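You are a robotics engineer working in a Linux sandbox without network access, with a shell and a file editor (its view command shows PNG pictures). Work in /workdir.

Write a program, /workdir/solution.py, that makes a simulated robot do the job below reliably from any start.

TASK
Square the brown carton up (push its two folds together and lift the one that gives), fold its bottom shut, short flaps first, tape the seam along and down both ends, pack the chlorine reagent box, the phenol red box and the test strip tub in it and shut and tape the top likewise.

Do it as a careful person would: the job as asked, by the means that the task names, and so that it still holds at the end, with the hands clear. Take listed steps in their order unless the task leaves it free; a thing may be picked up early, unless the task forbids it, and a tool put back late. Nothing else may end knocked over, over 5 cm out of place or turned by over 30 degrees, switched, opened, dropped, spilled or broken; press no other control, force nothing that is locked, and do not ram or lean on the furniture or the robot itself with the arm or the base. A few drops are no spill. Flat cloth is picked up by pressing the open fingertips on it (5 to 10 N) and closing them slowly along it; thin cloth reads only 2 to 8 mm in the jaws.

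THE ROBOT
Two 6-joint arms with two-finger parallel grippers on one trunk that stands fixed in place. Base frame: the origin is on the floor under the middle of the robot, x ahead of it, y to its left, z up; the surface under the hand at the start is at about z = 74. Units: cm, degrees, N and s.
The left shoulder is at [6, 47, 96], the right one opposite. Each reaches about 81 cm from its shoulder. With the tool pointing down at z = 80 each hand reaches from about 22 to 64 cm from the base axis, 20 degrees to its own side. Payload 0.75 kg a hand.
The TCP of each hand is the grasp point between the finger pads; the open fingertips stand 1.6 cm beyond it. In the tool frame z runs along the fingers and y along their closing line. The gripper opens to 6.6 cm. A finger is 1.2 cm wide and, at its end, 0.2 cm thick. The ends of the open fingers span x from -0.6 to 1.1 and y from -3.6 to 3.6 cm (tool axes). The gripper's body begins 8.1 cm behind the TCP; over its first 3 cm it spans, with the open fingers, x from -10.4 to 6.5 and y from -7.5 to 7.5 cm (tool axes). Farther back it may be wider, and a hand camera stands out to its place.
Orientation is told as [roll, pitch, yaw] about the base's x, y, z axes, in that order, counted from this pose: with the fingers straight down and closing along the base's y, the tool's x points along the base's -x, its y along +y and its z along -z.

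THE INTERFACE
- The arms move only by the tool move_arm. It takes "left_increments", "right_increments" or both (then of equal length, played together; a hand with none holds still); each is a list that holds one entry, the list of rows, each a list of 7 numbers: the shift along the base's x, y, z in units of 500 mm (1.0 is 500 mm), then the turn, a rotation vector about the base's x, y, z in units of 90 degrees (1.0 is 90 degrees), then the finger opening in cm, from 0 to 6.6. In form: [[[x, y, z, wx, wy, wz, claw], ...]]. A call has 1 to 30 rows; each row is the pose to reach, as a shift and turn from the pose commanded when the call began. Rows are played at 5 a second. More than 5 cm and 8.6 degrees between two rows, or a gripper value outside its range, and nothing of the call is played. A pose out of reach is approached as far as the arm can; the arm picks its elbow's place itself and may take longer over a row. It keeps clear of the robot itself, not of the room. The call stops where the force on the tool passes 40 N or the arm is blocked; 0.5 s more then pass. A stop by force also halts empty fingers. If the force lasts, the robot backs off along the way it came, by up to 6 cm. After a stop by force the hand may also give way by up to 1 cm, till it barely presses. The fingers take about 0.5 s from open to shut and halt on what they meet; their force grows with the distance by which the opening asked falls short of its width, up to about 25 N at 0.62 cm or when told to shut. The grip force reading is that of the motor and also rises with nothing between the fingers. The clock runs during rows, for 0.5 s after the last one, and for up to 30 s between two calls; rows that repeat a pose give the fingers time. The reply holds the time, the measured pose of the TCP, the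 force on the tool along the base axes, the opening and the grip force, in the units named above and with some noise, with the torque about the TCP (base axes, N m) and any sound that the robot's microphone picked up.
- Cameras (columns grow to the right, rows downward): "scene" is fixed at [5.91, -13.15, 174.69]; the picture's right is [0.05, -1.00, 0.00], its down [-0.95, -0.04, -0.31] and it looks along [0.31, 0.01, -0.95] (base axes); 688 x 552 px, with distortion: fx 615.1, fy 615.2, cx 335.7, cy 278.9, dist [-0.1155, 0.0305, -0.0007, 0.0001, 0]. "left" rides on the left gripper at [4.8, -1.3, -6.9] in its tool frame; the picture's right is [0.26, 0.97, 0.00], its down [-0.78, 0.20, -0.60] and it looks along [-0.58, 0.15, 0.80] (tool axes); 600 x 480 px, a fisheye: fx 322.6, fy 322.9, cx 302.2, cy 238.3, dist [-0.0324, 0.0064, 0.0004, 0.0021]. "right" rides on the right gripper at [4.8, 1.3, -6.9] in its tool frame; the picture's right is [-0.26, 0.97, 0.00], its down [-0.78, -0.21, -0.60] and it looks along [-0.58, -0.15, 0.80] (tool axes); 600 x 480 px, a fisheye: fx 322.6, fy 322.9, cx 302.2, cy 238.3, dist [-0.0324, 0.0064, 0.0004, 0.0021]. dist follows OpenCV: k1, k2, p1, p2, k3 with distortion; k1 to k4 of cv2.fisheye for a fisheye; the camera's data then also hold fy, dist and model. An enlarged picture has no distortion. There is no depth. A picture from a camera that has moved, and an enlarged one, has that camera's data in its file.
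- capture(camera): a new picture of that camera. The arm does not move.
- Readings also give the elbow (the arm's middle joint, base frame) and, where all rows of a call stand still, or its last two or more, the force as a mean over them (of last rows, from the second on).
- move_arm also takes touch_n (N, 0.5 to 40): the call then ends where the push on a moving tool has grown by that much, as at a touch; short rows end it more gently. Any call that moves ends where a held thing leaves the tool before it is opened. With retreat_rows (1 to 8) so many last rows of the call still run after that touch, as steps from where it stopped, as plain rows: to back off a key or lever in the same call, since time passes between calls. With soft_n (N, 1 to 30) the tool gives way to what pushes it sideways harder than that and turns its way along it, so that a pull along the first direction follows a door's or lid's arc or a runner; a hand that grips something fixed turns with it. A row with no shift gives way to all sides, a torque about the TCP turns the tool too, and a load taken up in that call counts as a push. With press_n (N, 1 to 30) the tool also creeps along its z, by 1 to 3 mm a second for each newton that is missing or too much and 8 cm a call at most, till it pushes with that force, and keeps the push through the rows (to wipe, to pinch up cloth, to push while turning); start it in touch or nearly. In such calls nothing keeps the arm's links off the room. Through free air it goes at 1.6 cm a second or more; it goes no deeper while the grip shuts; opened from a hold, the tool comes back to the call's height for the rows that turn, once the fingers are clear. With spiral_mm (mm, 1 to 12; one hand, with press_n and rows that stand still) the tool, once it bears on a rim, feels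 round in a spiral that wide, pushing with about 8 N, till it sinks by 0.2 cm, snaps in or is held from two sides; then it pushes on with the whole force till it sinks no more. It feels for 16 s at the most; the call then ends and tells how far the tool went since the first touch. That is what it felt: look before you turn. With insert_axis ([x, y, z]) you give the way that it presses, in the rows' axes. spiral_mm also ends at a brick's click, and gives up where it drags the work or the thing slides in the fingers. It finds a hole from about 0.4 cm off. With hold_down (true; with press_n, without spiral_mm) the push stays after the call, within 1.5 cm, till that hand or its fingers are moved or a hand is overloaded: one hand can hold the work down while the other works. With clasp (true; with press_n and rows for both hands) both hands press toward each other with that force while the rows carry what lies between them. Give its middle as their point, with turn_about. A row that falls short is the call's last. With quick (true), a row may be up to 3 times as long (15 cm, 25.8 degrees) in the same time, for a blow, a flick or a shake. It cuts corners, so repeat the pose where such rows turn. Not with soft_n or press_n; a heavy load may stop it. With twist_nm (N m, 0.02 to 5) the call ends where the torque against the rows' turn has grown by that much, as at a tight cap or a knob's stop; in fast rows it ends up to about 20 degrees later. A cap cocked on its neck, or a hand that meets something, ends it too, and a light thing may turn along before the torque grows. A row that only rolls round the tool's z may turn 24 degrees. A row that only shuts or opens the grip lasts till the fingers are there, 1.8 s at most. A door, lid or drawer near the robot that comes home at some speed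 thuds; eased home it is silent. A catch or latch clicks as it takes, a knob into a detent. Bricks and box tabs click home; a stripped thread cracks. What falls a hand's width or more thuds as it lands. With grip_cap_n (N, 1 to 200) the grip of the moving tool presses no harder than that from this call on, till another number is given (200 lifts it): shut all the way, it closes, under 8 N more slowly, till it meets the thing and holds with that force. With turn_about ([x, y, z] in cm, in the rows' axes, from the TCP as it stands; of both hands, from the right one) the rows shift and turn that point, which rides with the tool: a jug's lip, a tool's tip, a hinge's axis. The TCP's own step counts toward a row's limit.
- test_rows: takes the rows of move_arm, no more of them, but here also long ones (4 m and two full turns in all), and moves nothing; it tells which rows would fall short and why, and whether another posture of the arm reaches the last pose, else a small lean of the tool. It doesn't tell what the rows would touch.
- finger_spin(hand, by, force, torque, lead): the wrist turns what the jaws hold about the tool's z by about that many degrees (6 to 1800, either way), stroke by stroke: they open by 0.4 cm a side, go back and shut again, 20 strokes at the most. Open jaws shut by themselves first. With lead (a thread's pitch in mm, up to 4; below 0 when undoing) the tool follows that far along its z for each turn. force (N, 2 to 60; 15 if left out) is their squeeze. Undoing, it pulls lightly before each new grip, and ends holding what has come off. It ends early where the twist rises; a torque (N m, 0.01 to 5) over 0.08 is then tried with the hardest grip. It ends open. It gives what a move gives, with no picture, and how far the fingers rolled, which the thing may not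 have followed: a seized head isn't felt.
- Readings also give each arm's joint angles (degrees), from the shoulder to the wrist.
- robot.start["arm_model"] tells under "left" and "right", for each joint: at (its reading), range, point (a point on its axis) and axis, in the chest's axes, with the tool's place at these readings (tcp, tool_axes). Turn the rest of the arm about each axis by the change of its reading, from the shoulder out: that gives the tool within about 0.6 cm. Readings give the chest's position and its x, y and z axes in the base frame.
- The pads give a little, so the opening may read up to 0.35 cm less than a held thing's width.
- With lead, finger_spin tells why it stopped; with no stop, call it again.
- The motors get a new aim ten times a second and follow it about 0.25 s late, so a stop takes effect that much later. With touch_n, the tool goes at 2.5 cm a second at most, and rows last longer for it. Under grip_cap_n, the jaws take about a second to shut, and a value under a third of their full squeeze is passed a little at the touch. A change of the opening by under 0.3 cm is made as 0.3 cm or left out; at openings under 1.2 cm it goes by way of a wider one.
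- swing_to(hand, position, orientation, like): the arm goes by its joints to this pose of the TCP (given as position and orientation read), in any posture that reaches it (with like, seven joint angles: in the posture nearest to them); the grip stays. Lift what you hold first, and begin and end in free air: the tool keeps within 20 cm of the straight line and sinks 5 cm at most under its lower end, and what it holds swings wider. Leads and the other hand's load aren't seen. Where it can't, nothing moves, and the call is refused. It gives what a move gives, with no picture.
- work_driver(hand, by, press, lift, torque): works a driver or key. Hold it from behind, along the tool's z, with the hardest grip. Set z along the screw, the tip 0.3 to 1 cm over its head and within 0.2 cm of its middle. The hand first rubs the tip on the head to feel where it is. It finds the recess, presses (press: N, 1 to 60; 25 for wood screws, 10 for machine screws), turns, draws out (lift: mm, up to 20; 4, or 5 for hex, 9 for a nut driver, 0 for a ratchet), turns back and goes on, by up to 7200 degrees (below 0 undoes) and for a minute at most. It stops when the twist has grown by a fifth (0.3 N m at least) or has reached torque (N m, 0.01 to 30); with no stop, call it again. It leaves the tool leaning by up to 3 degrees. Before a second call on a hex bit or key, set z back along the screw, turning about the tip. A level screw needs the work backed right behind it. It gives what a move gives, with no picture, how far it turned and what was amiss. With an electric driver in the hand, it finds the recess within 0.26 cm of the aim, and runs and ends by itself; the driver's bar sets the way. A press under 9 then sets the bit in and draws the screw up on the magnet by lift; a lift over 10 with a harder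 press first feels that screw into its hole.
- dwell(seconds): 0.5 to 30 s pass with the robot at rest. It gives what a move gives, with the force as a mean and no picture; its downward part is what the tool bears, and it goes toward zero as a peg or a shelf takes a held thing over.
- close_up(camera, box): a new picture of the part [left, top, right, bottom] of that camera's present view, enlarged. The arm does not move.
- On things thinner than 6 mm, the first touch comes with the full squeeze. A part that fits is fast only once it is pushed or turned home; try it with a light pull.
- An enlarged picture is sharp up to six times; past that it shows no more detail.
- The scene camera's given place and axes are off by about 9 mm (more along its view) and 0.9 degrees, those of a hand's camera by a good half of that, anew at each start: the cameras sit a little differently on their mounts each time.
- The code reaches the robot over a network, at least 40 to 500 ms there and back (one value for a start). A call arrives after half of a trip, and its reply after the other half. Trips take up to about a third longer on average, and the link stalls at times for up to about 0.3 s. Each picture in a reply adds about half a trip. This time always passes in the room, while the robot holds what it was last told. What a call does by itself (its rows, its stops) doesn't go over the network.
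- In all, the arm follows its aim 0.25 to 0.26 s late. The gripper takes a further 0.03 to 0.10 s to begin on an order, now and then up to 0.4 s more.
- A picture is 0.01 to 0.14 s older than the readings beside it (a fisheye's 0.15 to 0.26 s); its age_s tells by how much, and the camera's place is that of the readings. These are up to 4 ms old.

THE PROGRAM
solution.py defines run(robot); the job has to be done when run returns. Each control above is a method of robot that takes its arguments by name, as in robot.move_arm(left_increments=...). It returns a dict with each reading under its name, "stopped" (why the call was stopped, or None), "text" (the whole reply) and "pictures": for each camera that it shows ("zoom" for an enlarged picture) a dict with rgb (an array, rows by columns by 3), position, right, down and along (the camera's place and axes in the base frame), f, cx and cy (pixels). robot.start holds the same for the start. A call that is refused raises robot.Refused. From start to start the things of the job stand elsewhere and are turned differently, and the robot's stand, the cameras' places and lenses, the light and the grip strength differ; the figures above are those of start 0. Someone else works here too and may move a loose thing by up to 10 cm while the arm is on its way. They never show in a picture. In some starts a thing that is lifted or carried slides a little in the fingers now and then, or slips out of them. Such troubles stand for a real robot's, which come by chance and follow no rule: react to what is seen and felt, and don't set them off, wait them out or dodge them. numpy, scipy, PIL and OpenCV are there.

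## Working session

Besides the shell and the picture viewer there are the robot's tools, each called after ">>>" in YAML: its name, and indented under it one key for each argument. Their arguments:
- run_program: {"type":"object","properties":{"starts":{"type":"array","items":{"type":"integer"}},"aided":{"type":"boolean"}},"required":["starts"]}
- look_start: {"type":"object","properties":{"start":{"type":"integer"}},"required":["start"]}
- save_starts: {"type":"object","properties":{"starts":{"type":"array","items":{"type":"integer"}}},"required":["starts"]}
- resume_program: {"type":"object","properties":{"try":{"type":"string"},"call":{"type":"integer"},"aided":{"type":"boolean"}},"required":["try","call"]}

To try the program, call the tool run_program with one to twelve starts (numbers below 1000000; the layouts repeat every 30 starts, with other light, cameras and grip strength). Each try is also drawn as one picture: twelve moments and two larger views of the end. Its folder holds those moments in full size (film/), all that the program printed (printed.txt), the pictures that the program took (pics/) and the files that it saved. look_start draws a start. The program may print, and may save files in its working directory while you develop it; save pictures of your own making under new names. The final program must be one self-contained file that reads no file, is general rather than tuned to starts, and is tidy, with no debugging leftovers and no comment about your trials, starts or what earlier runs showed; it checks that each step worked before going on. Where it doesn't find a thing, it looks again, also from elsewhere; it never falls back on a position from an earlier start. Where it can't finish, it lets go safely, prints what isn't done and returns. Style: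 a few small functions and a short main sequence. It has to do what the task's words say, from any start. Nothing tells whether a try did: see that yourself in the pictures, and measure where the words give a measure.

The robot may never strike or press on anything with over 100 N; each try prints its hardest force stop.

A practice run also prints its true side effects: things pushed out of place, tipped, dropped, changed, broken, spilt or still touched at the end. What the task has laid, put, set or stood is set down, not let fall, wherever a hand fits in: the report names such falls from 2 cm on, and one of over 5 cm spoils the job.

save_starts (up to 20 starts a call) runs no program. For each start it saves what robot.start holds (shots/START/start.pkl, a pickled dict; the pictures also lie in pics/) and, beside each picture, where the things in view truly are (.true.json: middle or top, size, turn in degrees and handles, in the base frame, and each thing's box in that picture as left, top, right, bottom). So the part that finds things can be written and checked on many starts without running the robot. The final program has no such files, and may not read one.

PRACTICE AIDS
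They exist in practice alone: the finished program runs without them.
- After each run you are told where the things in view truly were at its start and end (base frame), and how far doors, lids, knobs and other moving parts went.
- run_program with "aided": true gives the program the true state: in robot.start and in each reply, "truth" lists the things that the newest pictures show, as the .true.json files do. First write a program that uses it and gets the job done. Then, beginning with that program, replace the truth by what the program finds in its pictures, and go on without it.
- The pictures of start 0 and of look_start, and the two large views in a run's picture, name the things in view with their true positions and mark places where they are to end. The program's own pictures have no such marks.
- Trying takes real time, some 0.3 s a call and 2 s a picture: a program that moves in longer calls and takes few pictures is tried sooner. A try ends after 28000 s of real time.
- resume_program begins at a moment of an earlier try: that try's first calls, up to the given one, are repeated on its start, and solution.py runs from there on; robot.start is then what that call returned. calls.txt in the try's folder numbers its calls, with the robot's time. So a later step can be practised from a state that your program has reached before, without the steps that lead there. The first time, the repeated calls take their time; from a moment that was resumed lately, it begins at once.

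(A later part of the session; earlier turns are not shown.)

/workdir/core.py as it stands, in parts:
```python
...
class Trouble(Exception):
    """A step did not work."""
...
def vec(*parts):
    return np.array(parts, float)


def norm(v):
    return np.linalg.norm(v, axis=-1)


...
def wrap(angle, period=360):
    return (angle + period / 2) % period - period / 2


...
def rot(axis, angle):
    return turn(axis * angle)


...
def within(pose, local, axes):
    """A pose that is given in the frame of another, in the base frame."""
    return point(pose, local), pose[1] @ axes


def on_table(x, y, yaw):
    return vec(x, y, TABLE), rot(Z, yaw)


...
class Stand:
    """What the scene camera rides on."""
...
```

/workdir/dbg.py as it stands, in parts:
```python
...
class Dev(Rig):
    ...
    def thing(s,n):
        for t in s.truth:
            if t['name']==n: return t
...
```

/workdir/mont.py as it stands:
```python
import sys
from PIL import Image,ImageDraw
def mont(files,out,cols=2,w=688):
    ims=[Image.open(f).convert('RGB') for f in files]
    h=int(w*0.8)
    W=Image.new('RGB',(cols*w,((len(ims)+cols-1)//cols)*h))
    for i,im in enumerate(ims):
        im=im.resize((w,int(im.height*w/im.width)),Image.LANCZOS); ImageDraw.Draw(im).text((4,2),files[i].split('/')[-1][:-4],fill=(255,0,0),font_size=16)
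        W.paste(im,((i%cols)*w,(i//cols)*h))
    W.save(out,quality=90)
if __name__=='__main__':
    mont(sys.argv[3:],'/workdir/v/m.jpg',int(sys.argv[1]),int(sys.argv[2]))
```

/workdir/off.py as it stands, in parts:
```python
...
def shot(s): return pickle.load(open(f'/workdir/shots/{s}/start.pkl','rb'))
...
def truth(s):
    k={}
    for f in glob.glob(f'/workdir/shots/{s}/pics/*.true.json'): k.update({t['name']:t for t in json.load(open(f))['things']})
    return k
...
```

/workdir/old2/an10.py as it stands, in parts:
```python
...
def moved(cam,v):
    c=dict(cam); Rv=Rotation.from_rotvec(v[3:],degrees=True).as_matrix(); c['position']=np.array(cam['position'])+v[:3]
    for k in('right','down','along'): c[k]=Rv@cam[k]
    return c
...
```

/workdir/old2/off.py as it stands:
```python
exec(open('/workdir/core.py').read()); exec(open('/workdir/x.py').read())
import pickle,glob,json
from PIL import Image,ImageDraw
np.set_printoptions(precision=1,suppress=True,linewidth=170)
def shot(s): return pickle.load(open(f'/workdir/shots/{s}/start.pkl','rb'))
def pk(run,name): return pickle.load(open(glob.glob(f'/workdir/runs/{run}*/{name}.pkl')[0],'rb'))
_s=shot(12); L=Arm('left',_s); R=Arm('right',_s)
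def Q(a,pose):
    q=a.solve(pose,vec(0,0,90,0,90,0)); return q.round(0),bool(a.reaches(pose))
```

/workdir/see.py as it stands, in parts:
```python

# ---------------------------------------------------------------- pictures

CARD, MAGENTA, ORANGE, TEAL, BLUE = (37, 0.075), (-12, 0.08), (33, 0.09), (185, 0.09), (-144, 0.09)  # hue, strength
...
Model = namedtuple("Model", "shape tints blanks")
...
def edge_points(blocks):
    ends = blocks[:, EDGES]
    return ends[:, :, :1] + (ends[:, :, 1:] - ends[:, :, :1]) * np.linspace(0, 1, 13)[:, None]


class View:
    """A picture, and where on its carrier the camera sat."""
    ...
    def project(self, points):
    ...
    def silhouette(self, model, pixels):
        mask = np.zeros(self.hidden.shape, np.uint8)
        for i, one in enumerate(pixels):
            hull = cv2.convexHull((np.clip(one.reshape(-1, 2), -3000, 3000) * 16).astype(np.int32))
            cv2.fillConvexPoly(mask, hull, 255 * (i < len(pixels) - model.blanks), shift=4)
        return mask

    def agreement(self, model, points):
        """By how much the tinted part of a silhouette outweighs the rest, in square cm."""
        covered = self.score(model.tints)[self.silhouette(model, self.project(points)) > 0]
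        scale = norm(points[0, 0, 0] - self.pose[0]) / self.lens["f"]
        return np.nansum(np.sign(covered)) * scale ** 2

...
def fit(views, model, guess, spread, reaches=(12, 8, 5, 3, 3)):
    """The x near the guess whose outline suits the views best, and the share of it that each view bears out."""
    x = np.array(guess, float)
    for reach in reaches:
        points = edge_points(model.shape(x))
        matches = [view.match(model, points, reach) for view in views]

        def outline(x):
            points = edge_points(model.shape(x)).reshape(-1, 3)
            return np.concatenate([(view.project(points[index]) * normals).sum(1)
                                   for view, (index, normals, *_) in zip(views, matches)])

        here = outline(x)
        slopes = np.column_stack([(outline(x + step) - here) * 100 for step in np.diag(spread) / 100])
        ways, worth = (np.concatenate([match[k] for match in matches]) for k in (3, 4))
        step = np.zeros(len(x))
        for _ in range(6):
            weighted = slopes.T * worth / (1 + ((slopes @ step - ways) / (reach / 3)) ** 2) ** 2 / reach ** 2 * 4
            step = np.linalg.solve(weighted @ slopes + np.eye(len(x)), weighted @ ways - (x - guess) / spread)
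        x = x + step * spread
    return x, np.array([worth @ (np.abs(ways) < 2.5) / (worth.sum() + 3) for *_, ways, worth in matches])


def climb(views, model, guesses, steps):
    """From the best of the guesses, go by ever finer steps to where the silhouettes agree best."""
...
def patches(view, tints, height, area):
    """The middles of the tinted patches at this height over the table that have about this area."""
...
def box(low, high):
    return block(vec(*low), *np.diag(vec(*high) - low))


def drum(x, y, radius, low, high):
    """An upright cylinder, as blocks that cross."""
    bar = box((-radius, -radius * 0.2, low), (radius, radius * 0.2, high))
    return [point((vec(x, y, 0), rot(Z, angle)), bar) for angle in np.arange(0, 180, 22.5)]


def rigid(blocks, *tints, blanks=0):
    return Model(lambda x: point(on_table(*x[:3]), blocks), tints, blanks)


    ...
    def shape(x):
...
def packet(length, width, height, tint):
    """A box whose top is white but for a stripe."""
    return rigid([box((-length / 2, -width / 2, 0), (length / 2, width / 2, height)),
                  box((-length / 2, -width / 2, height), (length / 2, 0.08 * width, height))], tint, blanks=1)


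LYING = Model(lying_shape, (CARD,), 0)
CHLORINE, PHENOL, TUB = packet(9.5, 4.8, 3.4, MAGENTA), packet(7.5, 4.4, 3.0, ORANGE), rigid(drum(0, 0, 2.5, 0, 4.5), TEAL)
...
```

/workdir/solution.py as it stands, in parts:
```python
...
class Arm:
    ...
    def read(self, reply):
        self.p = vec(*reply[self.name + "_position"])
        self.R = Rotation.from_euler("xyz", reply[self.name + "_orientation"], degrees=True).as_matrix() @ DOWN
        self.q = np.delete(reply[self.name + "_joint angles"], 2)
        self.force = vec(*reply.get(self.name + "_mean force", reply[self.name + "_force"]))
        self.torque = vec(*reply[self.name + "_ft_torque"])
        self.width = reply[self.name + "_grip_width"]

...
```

View /workdir/v/m.jpg

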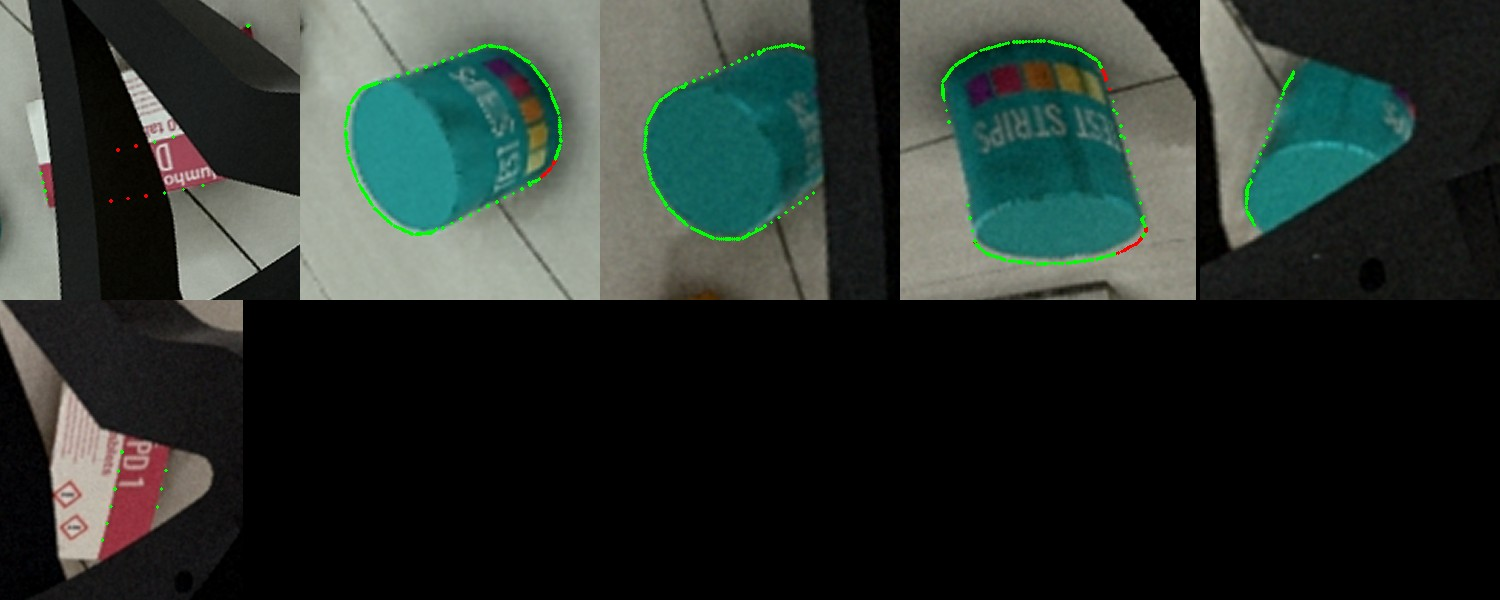

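View /workdir/shots/12/pics/000_left.png

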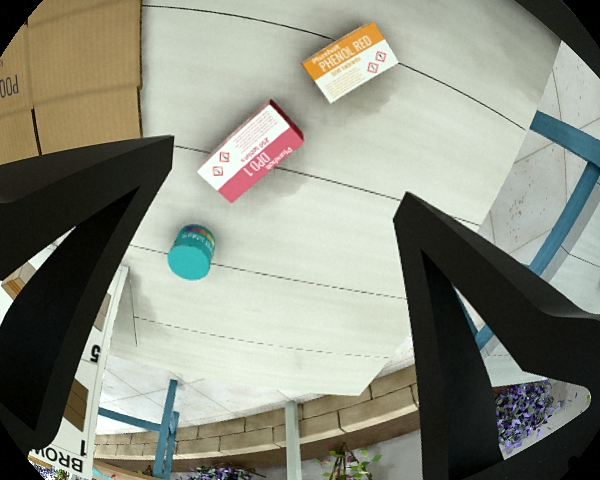

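```bash
cd /workdir && for e in 20 21 22 23 24 25 26; do l=$(sed -n 3,6p old2/e$e.py | tail -1); for d in runs/0[2-5]*; do if [ -f $d/solution.py ] && python3 - "$d" $e <<'E'
import sys
s=open(sys.argv[1]+'/solution.py').read(); e=open(f'/workdir/old2/e{sys.argv[2]}.py').read()
sys.exit(0 if e[:400] in s else 1)
E
then echo "== e$e $d"; cut -c1-170 $d/printed.txt | head -34; fi; done; done 2>/dev/null | head -230
```

```text
== e20 runs/024_start12
[5] at L[42.5 20.6 76.5] e[-0.09 0.1 0.21] F[1 -1 4] C[36.0, -4.1, 74.2] y-78 t0 W=2
[6] shut L[42.5 20.6 76.4] e[-0.14 0.12 0.08] F[1 -1 4] w4.73 C[36.0, -4.1, 74.2] y-78 t0 W=2
[14] press R[38.5 -16 77 ] e[0.01 -0.12 0.86] F[-3 -4 18] C[36.1, -4.0, 74.2] y-78 t0 W=2
[15] drag R[42.4 -17.3 77 ] e[-0.37 0.79 0.86] F[-8 -3 9] C[42.8, -4.9, 74.2] y-91 t0 W=2
[16] drag R[42.9 -18.6 77 ] e[-0.13 0.5 0.89] F[8 7 1] C[43.4, -6.1, 74.2] y-90 t0 W=2
[17] drag R[42.6 -18.7 77 ] e[0.16 0.24 0.89] F[8 6 -2] C[43.3, -6.2, 74.2] y-90 t0 W=2
[22] R[43.4 -32.8 78.5] e[-0.13 -0.08 0.18] F[-6 -0 5] C[43.3, -6.2, 74.2] y-90 t0 W=2
[27] table R[43.6 -32.9 77.7] e[0.12 -0.17 0.56] F[-6 -2 11] C[43.3, -6.2, 74.2] y-90 t0 W=2
[30] TEXT clock: 44.0
left_position: [28.16, -4.28, 79.69]
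left_orientation: [29.4, -0.1, -90.5]
left_force: [0.2, -2.0, 2.7]
left_ft_torque: [0.17, 0.02, 0.15]
left_grip_width: 0.0
left_grip_force: 23.4
left_joint angles: [76.4, 48.3, 0.0, 70.5, -34.0, 58.4, 
[30] L[28.2 -4.3 79.7] e[-0.34 0.12 3.3 ] F[0 -2 3] w0.0 C[43.3, -6.2, 74.2] y-90 t0 W=2
[33] table L[28.2 -4.2 79.4] e[-0.33 0.21 3.78] F[-1 3 3] w0.0 C[43.3, -6.2, 74.2] y-90 t0 W=2
[34] up L[28.1 -3.7 83.5] e[-0.41 0.68 3.41] F[2 -6 -6] w0.0 C[43.3, -6.2, 74.2] y-90 t0 W=2
[37] set L[28.7 -4.3 82.1] e[0.22 0.1 1.96] F[1 -5 0] w0.0 C[43.3, -6.2, 74.2] y-90 t0 W=2
[39] in L[29.2 -4.5 82.4] e[0.24 -0.1 2.31] F[-3 11 2] w0.0 C[43.3, -6.2, 74.2] y-90 t0 W=2
[40] in L[29.8 -4.5 82.5] e[0.25 -0.11 2.34] F[-4 12 2] w0.0 C[43.3, -6.2, 74.2] y-90 t0 W=2
[41] in L[30.2 -4.5 82.5] e[0.25 -0.1 2.39] F[-2 11 1] w0.0 C[43.3, -6.2, 74.2] y-90 t0 W=2
[42] in L[30.8 -4.5 82.5] e[0.27 -0.07 2.39] F[-5 12 2] w0.0 C[43.3, -6.2, 74.2] y-90 t0 W=2
[43] in L[31.2 -4.4 82.4] e[0.2 -0.03 2.33] F[-3 12 2] w0.0 C[43.3, -6.2, 74.2] y-90 t0 W=2
[46] pin L[31.2 -4.3 81.8] e[0.2 0.06 2.53] F[0 -2 3] w0.0 C[43.3, -6.2, 74.2] y-90 t0 W=2
[49] under L[31.2 -4.3 81.8] e[0.21 0.11 2.46] F[1 -2 3] w0.0 R[43.3 -28.9 77.8] e[-0.16 -0.15 0.18] F[-5 -2 4] C[43.3, -4.1, 74.2] y-91 t0 W=2
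[50] t8 R[43.4 -28.8 79.8] e[-0.08 -0.23 0.12] F[7 1 -8] C[43.4, -4.0, 74.7] y-90 t3 W=2
[51] t16 R[43.4 -28.3 81.9] e[-0.06 -0.17 0.17] F[0 -0 -7] C[43.4, -3.7, 75.3] y-90 t6 W=2
[52] t24 R[43.4 -27.7 83.8] e[-0.08 -0.24 0.14] F[1 1 -6] C[43.4, -3.2, 75.9] y-90 t9 W=2
[53] t32 R[43.4 -26.6 85.7] e[-0.06 -0.12 0.14] F[0 0 -6] C[43.4, -2.4, 76.4] y-90 t12 W=2
== e21 runs/025_start12
[31] L[30.8 -3.2 78.5] e[-0.15 0.18 0.06] F[-2 10 4] C[43.3, -6.2, 74.2] y-90 t0 W=2
[36] table L[30.9 -3.4 77.7] e[-0.07 0.05 0.49] F[-4 11 8] C[43.4, -6.2, 74.2] y-90 t0 W=2
[37] up L[30.9 -3.3 78.6] e[-0.05 0.11 0.21] F[3 -10 -6] C[43.4, -6.2, 74.2] y-90 t0 W=2
[39] set L[31 -3.4 78.4] e[0.04 0 -0.04] F[-2 10 3] C[43.4, -6.2, 74.2] y-90 t0 W=2
[41] in L[31.3 -3.5 78.4] e[-0.13 -0.13 -0.02] F[-4 10 3] C[43.5, -6.2, 74.2] y-91 t0 W=2
[42] in L[31.8 -3.4 78.3] e[-0.19 -0.01 -0.07] F[-3 10 4] C[43.8, -6.1, 74.2] y-92 t0 W=2
[43] in L[32.3 -3.4 78.3] e[-0.13 0.01 -0.08] F[-4 10 3] C[44.2, -6.0, 74.2] y-94 t0 W=2
[44] in L[32.9 -3.4 78.3] e[-0.1 -0.04 -0.09] F[-3 10 3] C[44.7, -5.9, 74.2] y-96 t0 W=2
[47] pin L[32.9 -3.5 77.9] e[-0.06 -0.11 0.27] F[-3 11 6] C[44.8, -5.9, 74.2] y-96 t0 W=2
[50] under L[33.1 -3.5 77.9] e[0.11 -0.08 0.29] F[-2 6 5] R[43.8 -29.6 77.8] e[0.26 -0.9 0.19] F[-3 -4 4] C[45.0, -5.4, 74.2] y-95 t0 W=4
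[51] t8 R[43.7 -29.2 79.8] e[0.16 -0.65 0.09] F[7 -0 -7] C[45.0, -5.2, 75.5] y-94 t6 W=7
[52] t16 R[43.6 -28.9 81.8] e[0.11 -0.74 0.1 ] F[1 -3 -6] C[44.9, -5.1, 76.9] y-93 t12 W=9
[53] t24 R[43.7 -28.4 83.7] e[0.24 -0.91 0.05] F[1 -2 -7] C[44.6, -4.6, 78.9] y-91 t22 W=10
[54] t28 R[43.8 -28 84.5] e[0.25 -1.05 -0.11] F[2 -3 -9] C[44.3, -4.4, 79.8] y-91 t27 W=10
[57] released C[45.1, -2.8, 74.2] y-95 t0 W=2
[66] table L[45.4 11.5 74.8] e[0.06 0.14 0.37] F[-7 4 8] w0.0 C[45.1, -2.8, 74.2] y-95 t0 W=2
[68] stop L[46.1 10.2 74.8] e[0.81 1.06 0.23] F[-6 10 8] w0.0 C[45.1, -2.8, 74.2] y-95 t0 W=2
[69] t35 R[43.4 -26.1 86.3] e[-0.06 -0.09 0.17] F[1 0 -6] C[45.1, -2.8, 74.2] y-95 t0 W=2
[70] t45 R[43.4 -24.5 88.4] e[-0.07 -0.16 0.2 ] F[2 0 -6] C[45.1, -2.8, 74.2] y-95 t0 W=2
[71] t60 R[43.3 -21.3 90.8] e[-0.17 -0.08 0.27] F[1 0 -5] C[45.1, -2.8, 74.2] y-95 t0 W=2
[72] t75 R[43.4 -17.7 92.2] e[-0.13 -0.09 0.18] F[-6 -4 1] C[45.1, -2.8, 74.2] y-95 t0 W=2
[73] t90 R[43.3 -13.8 92.8] e[-0.16 -0.09 0.24] F[-7 -4 1] C[45.1, -2.8, 74.2] y-95 t0 W=2
== e22 runs/026_start12
[50] side R[35 -32 77.9] e[-0.01 -0.1 0.25] F[6 -0 -7] C[44.9, -6.1, 74.2] y-96 t0 W=2
[51] under L[33.2 -3.6 77.8] e[0.22 -0.15 0.44] F[-4 11 8] R[35.7 -29.2 77.8] e[0.25 -0.97 0.15] F[-4 -6 4] C[45.1, -5.7, 74.2] y-95 t0 W=4
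[52] t8 R[35.6 -28.8 79.9] e[0.21 -0.69 0.12] F[7 -3 -9] C[45.2, -5.7, 74.2] y-95 t0 W=12 rb=1
[53] t16 R[35.5 -28.3 81.8] e[0.05 -0.56 0.05] F[1 -3 -8] C[45.1, -5.8, 74.2] y-96 t0 W=20 rb=1
[54] t24 R[35.6 -27.6 83.7] e[0 -0.57 -0.1 ] F[2 -2 -9] C[45.1, -5.8, 74.2] y-96 t0 W=27 lb=2 rb=2
[57] released C[45.0, -4.7, 75.2] y-96 t5 W=14 lb=1 rb=1
[66] table L[42.6 9.9 74.7] e[-0.07 0.11 0.33] F[-8 7 10] w0.0 C[45.1, -4.6, 75.3] y-95 t6 W=14 lb=1 rb=1
[68] stop L[43.1 8.4 74.8] e[0.62 0.81 0.15] F[-5 6 6] w0.0 C[45.1, -4.6, 75.3] y-95 t6 W=14 lb=1 rb=1
[69] t35 R[35.6 -25.9 86.5] e[-0.06 -0.35 0.22] F[0 -1 -6] C[45.2, -4.1, 76.0] y-96 t9 W=14 lb=1 rb=1
[70] t45 R[36.1 -24.6 88.4] e[0.24 -0.66 0.13] F[0 -4 -5] C[45.4, -4.1, 76.6] y-95 t13 W=16 lb=1 rb=1
[71] t60 R[36.3 -21.1 90.8] e[0.1 -0.28 0.09] F[0 -1 -6] C[45.5, -3.8, 78.0] y-95 t20 W=15 lb=1 rb=1
[72] t75 R[36.6 -17.4 92.3] e[-0.01 -0.19 0.18] F[-6 -4 1] C[45.6, -3.3, 79.1] y-95 t27 W=15 lb=1 rb=1
[73] t90 R[38.2 -15.1 93 ] e[1.17 -1.73 0.35] F[-8 -18 9] C[46.0, -3.0, 79.6] y-93 t30 W=16 lb=1 rb=2
== e23 runs/027_start12
[57] down C[45.2, -5.8, 74.2] y-95 t0 W=8
[59] released C[45.1, -5.7, 74.2] y-96 t0 W=8
[62] R[43.2 -34.1 77.7] e[0.89 -0.02 1.91] F[-14 -2 36] w0.0 C[45.1, -5.7, 74.2] y-96 t0 W=8
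[71] table L[46.7 7.9 74.8] e[0.02 0.07 0.41] F[-10 7 8] w0.0 C[45.1, -5.7, 74.2] y-96 t0 W=8
[73] stop L[46.9 6.7 74.8] e[0.34 0.56 0.09] F[-7 8 6] w0.0 C[45.1, -5.7, 74.2] y-96 t0 W=8
[74] in L[46.9 6.7 74.8] e[0.33 0.53 0.1 ] F[-7 7 7] w0.0 R[43.1 -32.8 77.3] e[0.68 0.51 1.55] F[-7 2 26] w0.0 C[45.2, -5.3, 74.2] y-96 t0 W=7
[75] in L[47.2 7.1 74.9] e[0.7 0.92 0.12] F[-6 8 6] w0.0 R[43 -32.4 77.1] e[0.57 0.23 1.35] F[-6 -0 23] w0.0 C[45.2, -4.9, 74.2] y-96 t0 W=6
[76] in L[47.6 7.4 74.9] e[1.04 1.22 0.13] F[-5 7 5] w0.0 R[43 -32.1 76.4] e[0.42 -0.13 0.66] F[-0 -1 9] w0.0 C[45.2, -4.6, 74.2] y-96 t0 W=4
[77] t8 L[47.3 7 74.9] e[0.76 0.88 0.14] F[-5 7 5] w0.0 R[42.6 -32.2 77.8] e[-0.02 -0.52 0.15] F[5 -1 -6] w0.0 C[45.0, -4.9, 74.2] y-96 t0 W=8
[78] t16 L[47.2 7 74.9] e[0.7 0.81 0.13] F[-4 6 6] w0.0 R[42.7 -32 79.7] e[0.09 -0.69 0.15] F[6 -2 -6] w0.0 C[45.0, -5.0, 74.3] y-96 t1 W=13
[79] t30 L[47.3 7 74.9] e[0.74 0.82 0.13] F[-4 7 5] w0.0 R[43 -31 82.8] e[0.24 -1.09 0.07] F[2 -5 -6] w0.0 C[45.1, -5.0, 74.7] y-96 t3 W=21
[80] t45 L[47.5 7.1 74.9] e[0.91 0.99 0.14] F[-3 6 5] w0.0 R[43.3 -28.7 85.8] e[0.3 -1.04 0.12] F[0 -4 -5] w0.0 C[45.1, -4.8, 74.4] y-96 t1 W=38
[81] t60 L[47.5 7.1 74.9] e[0.93 0.98 0.14] F[-2 7 6] w0.0 R[43.7 -25.6 88.3] e[0.4 -0.86 0.3 ] F[1 -4 -5] w0.0 C[45.2, -4.9, 74.2] y-96 t0 W=56
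[82] t75 L[47.5 7.1 74.9] e[0.93 0.98 0.13] F[-3 7 6] w0.0 R[44.3 -22.2 90.1] e[0.62 -0.9 0.72] F[-6 -7 8] w0.0 C[45.3, -4.9, 74.2] y-95 t0 W=71
[83] t90 L[47.5 7.1 74.9] e[0.94 0.98 0.13] F[-4 6 6] w0.0 R[44.7 -18.1 91 ] e[0.61 -0.46 1.12] F[-5 -5 10] w0.0 C[45.3, -5.0, 74.3] y-95 t0 W=87
[84] t97 L[47.5 7.1 74.9] e[0.94 0.98 0.13] F[-4 7 7] w0.0 R[44.8 -16.1 91.1] e[0.61 -0.18 1.26] F[-4 -4 9] w0.0 C[45.3, -5.0, 74.3] y-95 t1 W=95
[87] free C[45.1, -5.0, 74.2] y-96 t0 W=70
[88] free C[45.1, -4.9, 74.2] y-96 t0 W=70
== e24 runs/028_start12
[86] held W=96
[87] free R[44.5 -19.3 90.9] e[0.56 -0.4 1.14] F[7 2 4] w0.0 W=83
[88] free R[43.8 -22.2 90.1] e[0.09 -0.34 0.34] F[8 3 -3] w0.0 W=70
[89] free R[43.4 -25 89.9] e[-0.05 -0.15 0.09] F[8 3 -4] w0.0 W=44
[90] free R[43.1 -28 90 ] e[-0.07 -0.16 0.16] F[8 2 -4] w0.0 W=44
[91] free R[42.8 -30.9 90 ] e[-0.15 -0.05 0.19] F[8 2 -4] w0.0 W=44
[92] free W=44
[93] free W=44
== e25 runs/029_start12
[94] at R[42.6 -27.3 85.5] e[-0.17 -0.18 0.19] F[-7 -2 4] w2.2 C[45.1, -4.9, 74.2] y-96 t0 W=43
[96] t50 L[47.5 7 74.9] e[0.93 0.9 0.13] F[-0 5 4] w0.0 R[43.2 -26.3 86.4] e[0.29 -0.64 0.33] F[2 -4 -4] w2.11 C[45.2, -4.9, 74.3] y-96 t0 W=47
[97] t60 L[47.6 7.1 74.9] e[1.01 0.97 0.12] F[-1 5 6] w0.0 R[43.6 -24.6 87.9] e[0.47 -1.14 0.3 ] F[-0 -6 -3] w2.2 C[45.3, -4.9, 74.3] y-95 t1 W=55
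[98] t70 L[47.6 7.1 74.9] e[1.01 0.96 0.12] F[-1 5 6] w0.0 R[43.9 -21.7 89.6] e[0.47 -0.66 0.84] F[0 -3 -1] w2.13 C[45.4, -5.0, 74.2] y-95 t0 W=71
[99] t80 L[47.6 7.1 74.9] e[1.02 0.96 0.12] F[-1 5 6] w0.0 R[44.1 -18.9 90.3] e[0.46 -0.45 0.9 ] F[-6 -6 8] w2.2 C[45.4, -5.0, 74.3] y-95 t0 W=82
[100] t88 L[47.6 7.1 74.9] e[1.02 0.96 0.12] F[-2 5 4] w0.0 R[44.3 -16.5 90.6] e[0.41 -0.13 0.95] F[-5 -3 7] w2.28 C[45.4, -5.0, 74.3] y-95 t1 W=92
[101] down L[47.6 7.1 74.9] e[1.02 0.96 0.12] F[-0 5 4] w0.0 R[44.3 -16.2 90.6] e[0.42 0.14 1.45] F[-4 -3 10] w2.3 C[45.4, -5.0, 74.3] y-95 t1 W=92
[103] left off R[44.3 -16.1 90.6] e[0.41 0.22 1.44] F[-5 -2 12] w2.26 C[45.3, -5.0, 74.2] y-94 t0 W=92
[104] STOP stopped in row 5 (right hand): the held thing left the tool; the commanded pose is now the measured one
[104] t100 R[44.5 -13.2 90.3] e[0 0 0] F[-1 -2 1] w2.19 C[45.3, -5.0, 74.2] y-94 t0 W=104
[105] t115 R[45.1 -8.9 89.7] e[0.43 0.53 1.49] F[-6 -4 5] w2.15 C[45.7, -3.4, 74.2] y-94 t0 W=114
[106] t130 R[45 -5.6 87.1] e[0.01 0.49 1.05] F[-8 -7 2] w2.11 C[45.5, -4.4, 74.2] y-93 t0 W=133
[107] t145 R[46.4 -3 86.8] e[1.15 0.4 3.7 ] F[-10 -13 20] w2.05 C[47.0, -2.4, 74.2] y-94 t0 W=135
[108] STOP stopped in row 5 (right hand): the force on the tool passed its limit at 40 N (the readings are from after the stop); the commanded pose is now the me
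[108] t160 R[47.4 -1.1 86.9] e[0 0 0] F[12 13 4] w2.11 C[48.1, -0.6, 74.2] y-95 t0 W=135
[109] STOP stopped in row 10 (right hand): the force on the tool passed its limit at 40 N (the readings are from after the stop); the commanded pose is now the m
[109] t170 R[47.8 -0.2 86.9] e[0 0 0] F[12 13 5] w2.3 C[48.6, 0.3, 74.2] y-95 t0 W=135
[110] STOP stopped in row 9 (right hand): the force on the tool passed its limit at 40 N (the readings are from after the stop); the commanded pose is now the me
[110] t176 R[48 0.2 87 ] e[0 0 0] F[2 3 2] w2.32 C[48.8, 0.5, 74.2] y-96 t0 W=135
[112] STOP stopped in row 9 (right hand): the force on the tool passed its limit at 42 N (the readings are from after the stop); the commanded pose is now the me
[112] t160 R[47.7 0 87.1] e[0 0 0] F[-12 -11 -1] w2.32 C[48.5, 0.4, 74.2] y-96 t0 W=134
[113] t140 R[45.6 -3.1 86.8] e[0.38 0.58 2.19] F[11 12 3] w2.36 C[46.3, -2.7, 74.2] y-96 t0 W=135
[114] t120 R[45 -7.8 89.1] e[0.24 0.09 0.85] F[11 8 -2] w2.32 C[45.8, -3.9, 74.2] y-96 t0 W=120
[115] t100 R[44.5 -12.9 91 ] e[0.24 0.19 0.88] F[10 6 -2] w2.32 C[45.8, -3.9, 74.2] y-96 t0 W=100
[116] t85 R[44 -17 91.3] e[0.15 0.19 0.99] F[9 4 -4] w2.32 C[45.8, -3.9, 74.2] y-96 t0 W=92
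[118] free C[45.8, -3.9, 74.2] y-96 t0 W=92
== e26 runs/034_start12
[128] h10.5 L[47.9 9.2 84.1] e[0.81 1.08 -0.27] F[-9 9 6] w4.98 R[45.2 -17 84.4] e[0.72 -1.03 0.07] F[-6 -8 5] w5.02 C[46.6, -3.7, 74.2] y-96 t0 W=92
[129] up L[47.9 9.3 93.1] e[0.87 1.17 -0.72] F[11 -0 -8] w4.98 R[45.5 -16.9 94.2] e[0.96 -0.92 0.39] F[6 -4 -6] w5.02 C[46.9, -3.0, 83.4] y-95 t2 W=86
[130] turned L[43 13.3 89.8] e[0.62 1.18 -1.17] F[9 4 -10] w5.02 R[43.9 -13.3 91.8] e[1.55 -1.2 0.77] F[-6 -9 5] w5.04 C[33.0, 1.0, 90.7] y-90 t88 W=86
[132] z14 L[43 13.4 86.9] e[0.68 1.29 -1.13] F[-6 8 3] w5.02 R[43.7 -13.2 88.8] e[1.38 -1.15 0.76] F[-5 -9 5] w5.04 C[33.0, 1.2, 87.7] y-90 t87 W=86
[133] z12.6 L[43 13.4 85.5] e[0.69 1.3 -1.1 ] F[-5 9 3] w5.0 R[43.7 -13.2 87.6] e[1.36 -1.06 0.96] F[-5 -9 8] w5.05 C[32.9, 1.4, 86.9] y-91 t90 W=86
[134] z12.2 L[43.2 13.4 85.3] e[0.88 1.33 -0.89] F[-6 8 6] w4.98 R[43.7 -13.1 87.2] e[1.33 -1 1.01] F[-4 -7 8] w4.96 C[33.1, 1.4, 86.8] y-92 t90 W=87
[135] free L[42.1 16.6 85.4] e[-0.21 -0.02 -0.76] F[7 -3 -8] w4.98 R[42.6 -16.4 86.9] e[0.22 0.2 0.71] F[6 2 -9] w5.02 C[32.6, 1.3, 86.6] y-91 t90 W=86
brown carton [32.6, 1.3, 86.6] None None
chlorine reagent box [42.4, 31.6, 75.7] None None
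brown carton inside None None None
phenol red box [31.6, 26.9, 75.5] None None
test strip tub [56.2, 17.9, 76.2] None None
brown carton left wall [40.5, 11.9, 86.6] [47.9, 11.1, 86.6] [0.0, 0.0, 1.0]
brown carton right wall [40.0, -10.5, 86.6] [32.6, -9.7, 86.6] [0.0, 0.0, 1.0]
brown carton right bottom flap [40.0, -10.4, 95.1] [40.0, -10.5, 91.3] [-1.0, 0.08, 0.0]
brown carton left top flap [40.5, 11.9, 78.2] [40.5, 11.9, 82.0] [-1.0, 0.08, 0.0]
brown carton left bottom flap [40.5, 11.9, 95.1] [40.5, 11.9, 91.3] [1.0, -0.08, 0.0]
brown carton right top flap [40.0, -10.5, 78.2] [40.0, -10.5, 82.0] [1.0, -0.08, 0.0]
brown carton back wall [47.9, 0.1, 86.6] [47.5, -10.9, 86.6] [0.0, 0.0, 1.0]
brown carton back bottom flap [47.9, 0.1, 95.5] [47.9, 0.1, 91.7] [-0.02, -1.0, 0.0]
brown carton back top flap [47.9, 0.1, 77.8] [47.9, 0.1, 81.6] [0.02, 1.0, 0.0]
brown carton front top flap [32.6, 1.3, 77.8] [32.6, 1.3, 81.6] [-0.02, -1.0, 0.0]
brown carton front bottom flap [32.6, 1.3, 95.5] [32.6, 1.3, 91.7] [0.02, 1.0, 0.0]
```

```bash
cd /workdir && python3 - <<'E'
s=open('see.py').read()
s=s.replace('''    def agreement(self, model, points):''','''    def ignore(self, thing):
        """Treat the part of the picture that a thing takes up as hidden."""
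        mask = self.silhouette(thing.model, self.project(edge_points(thing.model.shape(thing.x))))
        self.hidden, self.scores = self.hidden | (cv2.dilate(mask, np.ones((13, 13))) > 0), {}

    def agreement(self, model, points):''')
s=s[:s.index('LYING = Model')]+'''class Thing:
    """Something on the table: x is where it was last seen, and spread how far off that may be."""

    def __init__(self, name, model, middle, area, yaws, angles=()):
        self.name, self.model, self.middle, self.area, self.yaws = name, model, vec(*middle), area, yaws
        self.x, self.spread = vec(0, 0, 0, *angles), vec(1.5, 1.5, 8, *[12] * len(angles))

    @property
    def pose(self):
        return on_table(*self.x[:3])

    def at(self, local, axes):
        return within(self.pose, local, axes)

    def guesses(self, views):
        yield self.x
        places = [patch for view in views for patch in patches(view, self.model.tints, self.middle[2], self.area)]
        yield climb(views, self.model, [self.x] + [vec(*(place - (rot(Z, yaw) @ self.middle)[:2]), yaw, *self.x[3:])
                                                   for place in places for yaw in self.yaws], self.spread)

    def find(self, views):
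        """Look for it where it was, then all over the table. Gives how far it has moved."""
        for guess in self.guesses(views):
            x, support = fit(views, self.model, guess, self.spread)
            if support > 0.6:
                moved, self.x = norm(x[:2] - self.x[:2]), x
                return moved
        raise Trouble(f"the {self.name} is not to be seen")


def flat_carton():
    return Thing("carton", Model(lying_shape, (CARD,), 0), (0, -7.5, 1), 900, range(-60, 61, 20), [2])


def contents():
    return [Thing("chlorine reagent box", packet(9.5, 4.8, 3.4, MAGENTA), (0, 1, 3), 30, range(0, 360, 20)),
            Thing("phenol red box", packet(7.5, 4.4, 3.0, ORANGE), (0, 1, 2.6), 20, range(0, 360, 20)),
            Thing("test strip tub", rigid(drum(0, 0, 2.5, 0, 4.5), TEAL), (0, 0, 2.5), 28, [0])]


def tape_gun():
    blocks = [box((-15.35, -2.95, 1.6), (-2.3, -0.45, 4.2)), *drum(4, 0.9, 5.4, 0.6, 5.4)]
    return Thing("tape gun", rigid(blocks, ORANGE, BLUE), (0.5, 0, 3), 140, range(-60, 61, 20))
'''
s=s.replace('''    return x, np.array([worth @ (np.abs(ways) < 2.5) / (worth.sum() + 3) for *_, ways, worth in matches])''','''    return x, worth @ (np.abs(ways) < 2.5) / (worth.sum() + 5)''').replace("and the share of it that each view bears out","and the share of it that they bear out")
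open('see.py','w').write(s)
E
cat > an22.py <<'E'
exec(open('off.py').read())
for s in range(30):
    st=shot(s); k=truth(s); v=View(st['pictures']['scene'],Stand()); o=f'{s:2d}'; t0=time.time()
    c=flat_carton()
    try:
        c.find([v]); t=k['brown carton']; o+=f" C{(c.x-[*t['centre'][:2],t['yaw']+90,0]).round(1)}"; v.ignore(c)
    except Trouble as e: o+=' C none'
    for th in contents():
        t=k.get(th.name)
        try:
            th.find([v]); d=th.x-[*t['centre'][:2],t['yaw']]; d[2]=wrap(d[2]) if 'box' in th.name else 0; o+=f" {th.name[:3]}{d.round(1)}"
        except Trouble as e: o+=f' {th.name[:3]} none'
        except TypeError: o+=f' {th.name[:3]} ?{th.x}'
    print(' '.join(o.split()),round(time.time()-t0,1))
E
python3 an22.py
```

```text
0 C[ 0.7 -1. -0.4 4.5] chl[-1.1 -0.8 -0.7] phe none tes[19.5 42.9 0. ] 0.4
1 C[ 1. -1.9 -0.5 -11. ] chl[ 1.2 -2. -0.4] phe none tes none 0.4
2 C[ 0.9 -0.2 1.1 -2.8] chl[ -1.1 1.9 -178.6] phe none tes[0. 0. 0.] 0.4
3 C[ 2.2 0.3 -0.3 -1.4] chl[ 1.8 -0.1 0.4] phe[1.8 0.2 0.3] tes[1.9 0.2 0. ] 0.4
4 C[-0.1 1.8 -0.2 8.1] chl[-0.2 2.2 0.2] phe none tes[0.4 2.4 0. ] 0.4
5 C[-0.5 -0.9 -0.3 11.6] chl[ 0.1 -0.6 0. ] phe none tes[-0. -0.4 0. ] 0.4
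6 C[-0.3 -2.2 -0.2 0.8] chl[-0.4 -2.2 0.9] phe none tes[-0.2 -1.8 0. ] 0.4
7 C[-0.2 1.4 -0.2 1.8] chl[-0.2 1.6 0.1] phe none tes[0.2 1.6 0. ] 0.5
8 C[-1.3 -0.1 -0.7 4.2] chl[-1.2 0. 0.4] phe[-1.1 0.1 0.2] tes[-0.4 0.2 0. ] 0.5Traceback (most recent call last):
  File "/workdir/an22.py", line 6, in <module>
    c.find([v]); t=k['brown carton']; o+=f" C{(c.x-[*t['centre'][:2],t['yaw']+90,0]).round(1)}"; v.ignore(c)
                   ~^^^^^^^^^^^^^^^^
KeyError: 'brown carton'
```

```bash
cd /workdir && python3 mont.py 3 600 shots/{0,1,2,4,5,6}/pics/000_scene.png
```

```text
(no output)
```

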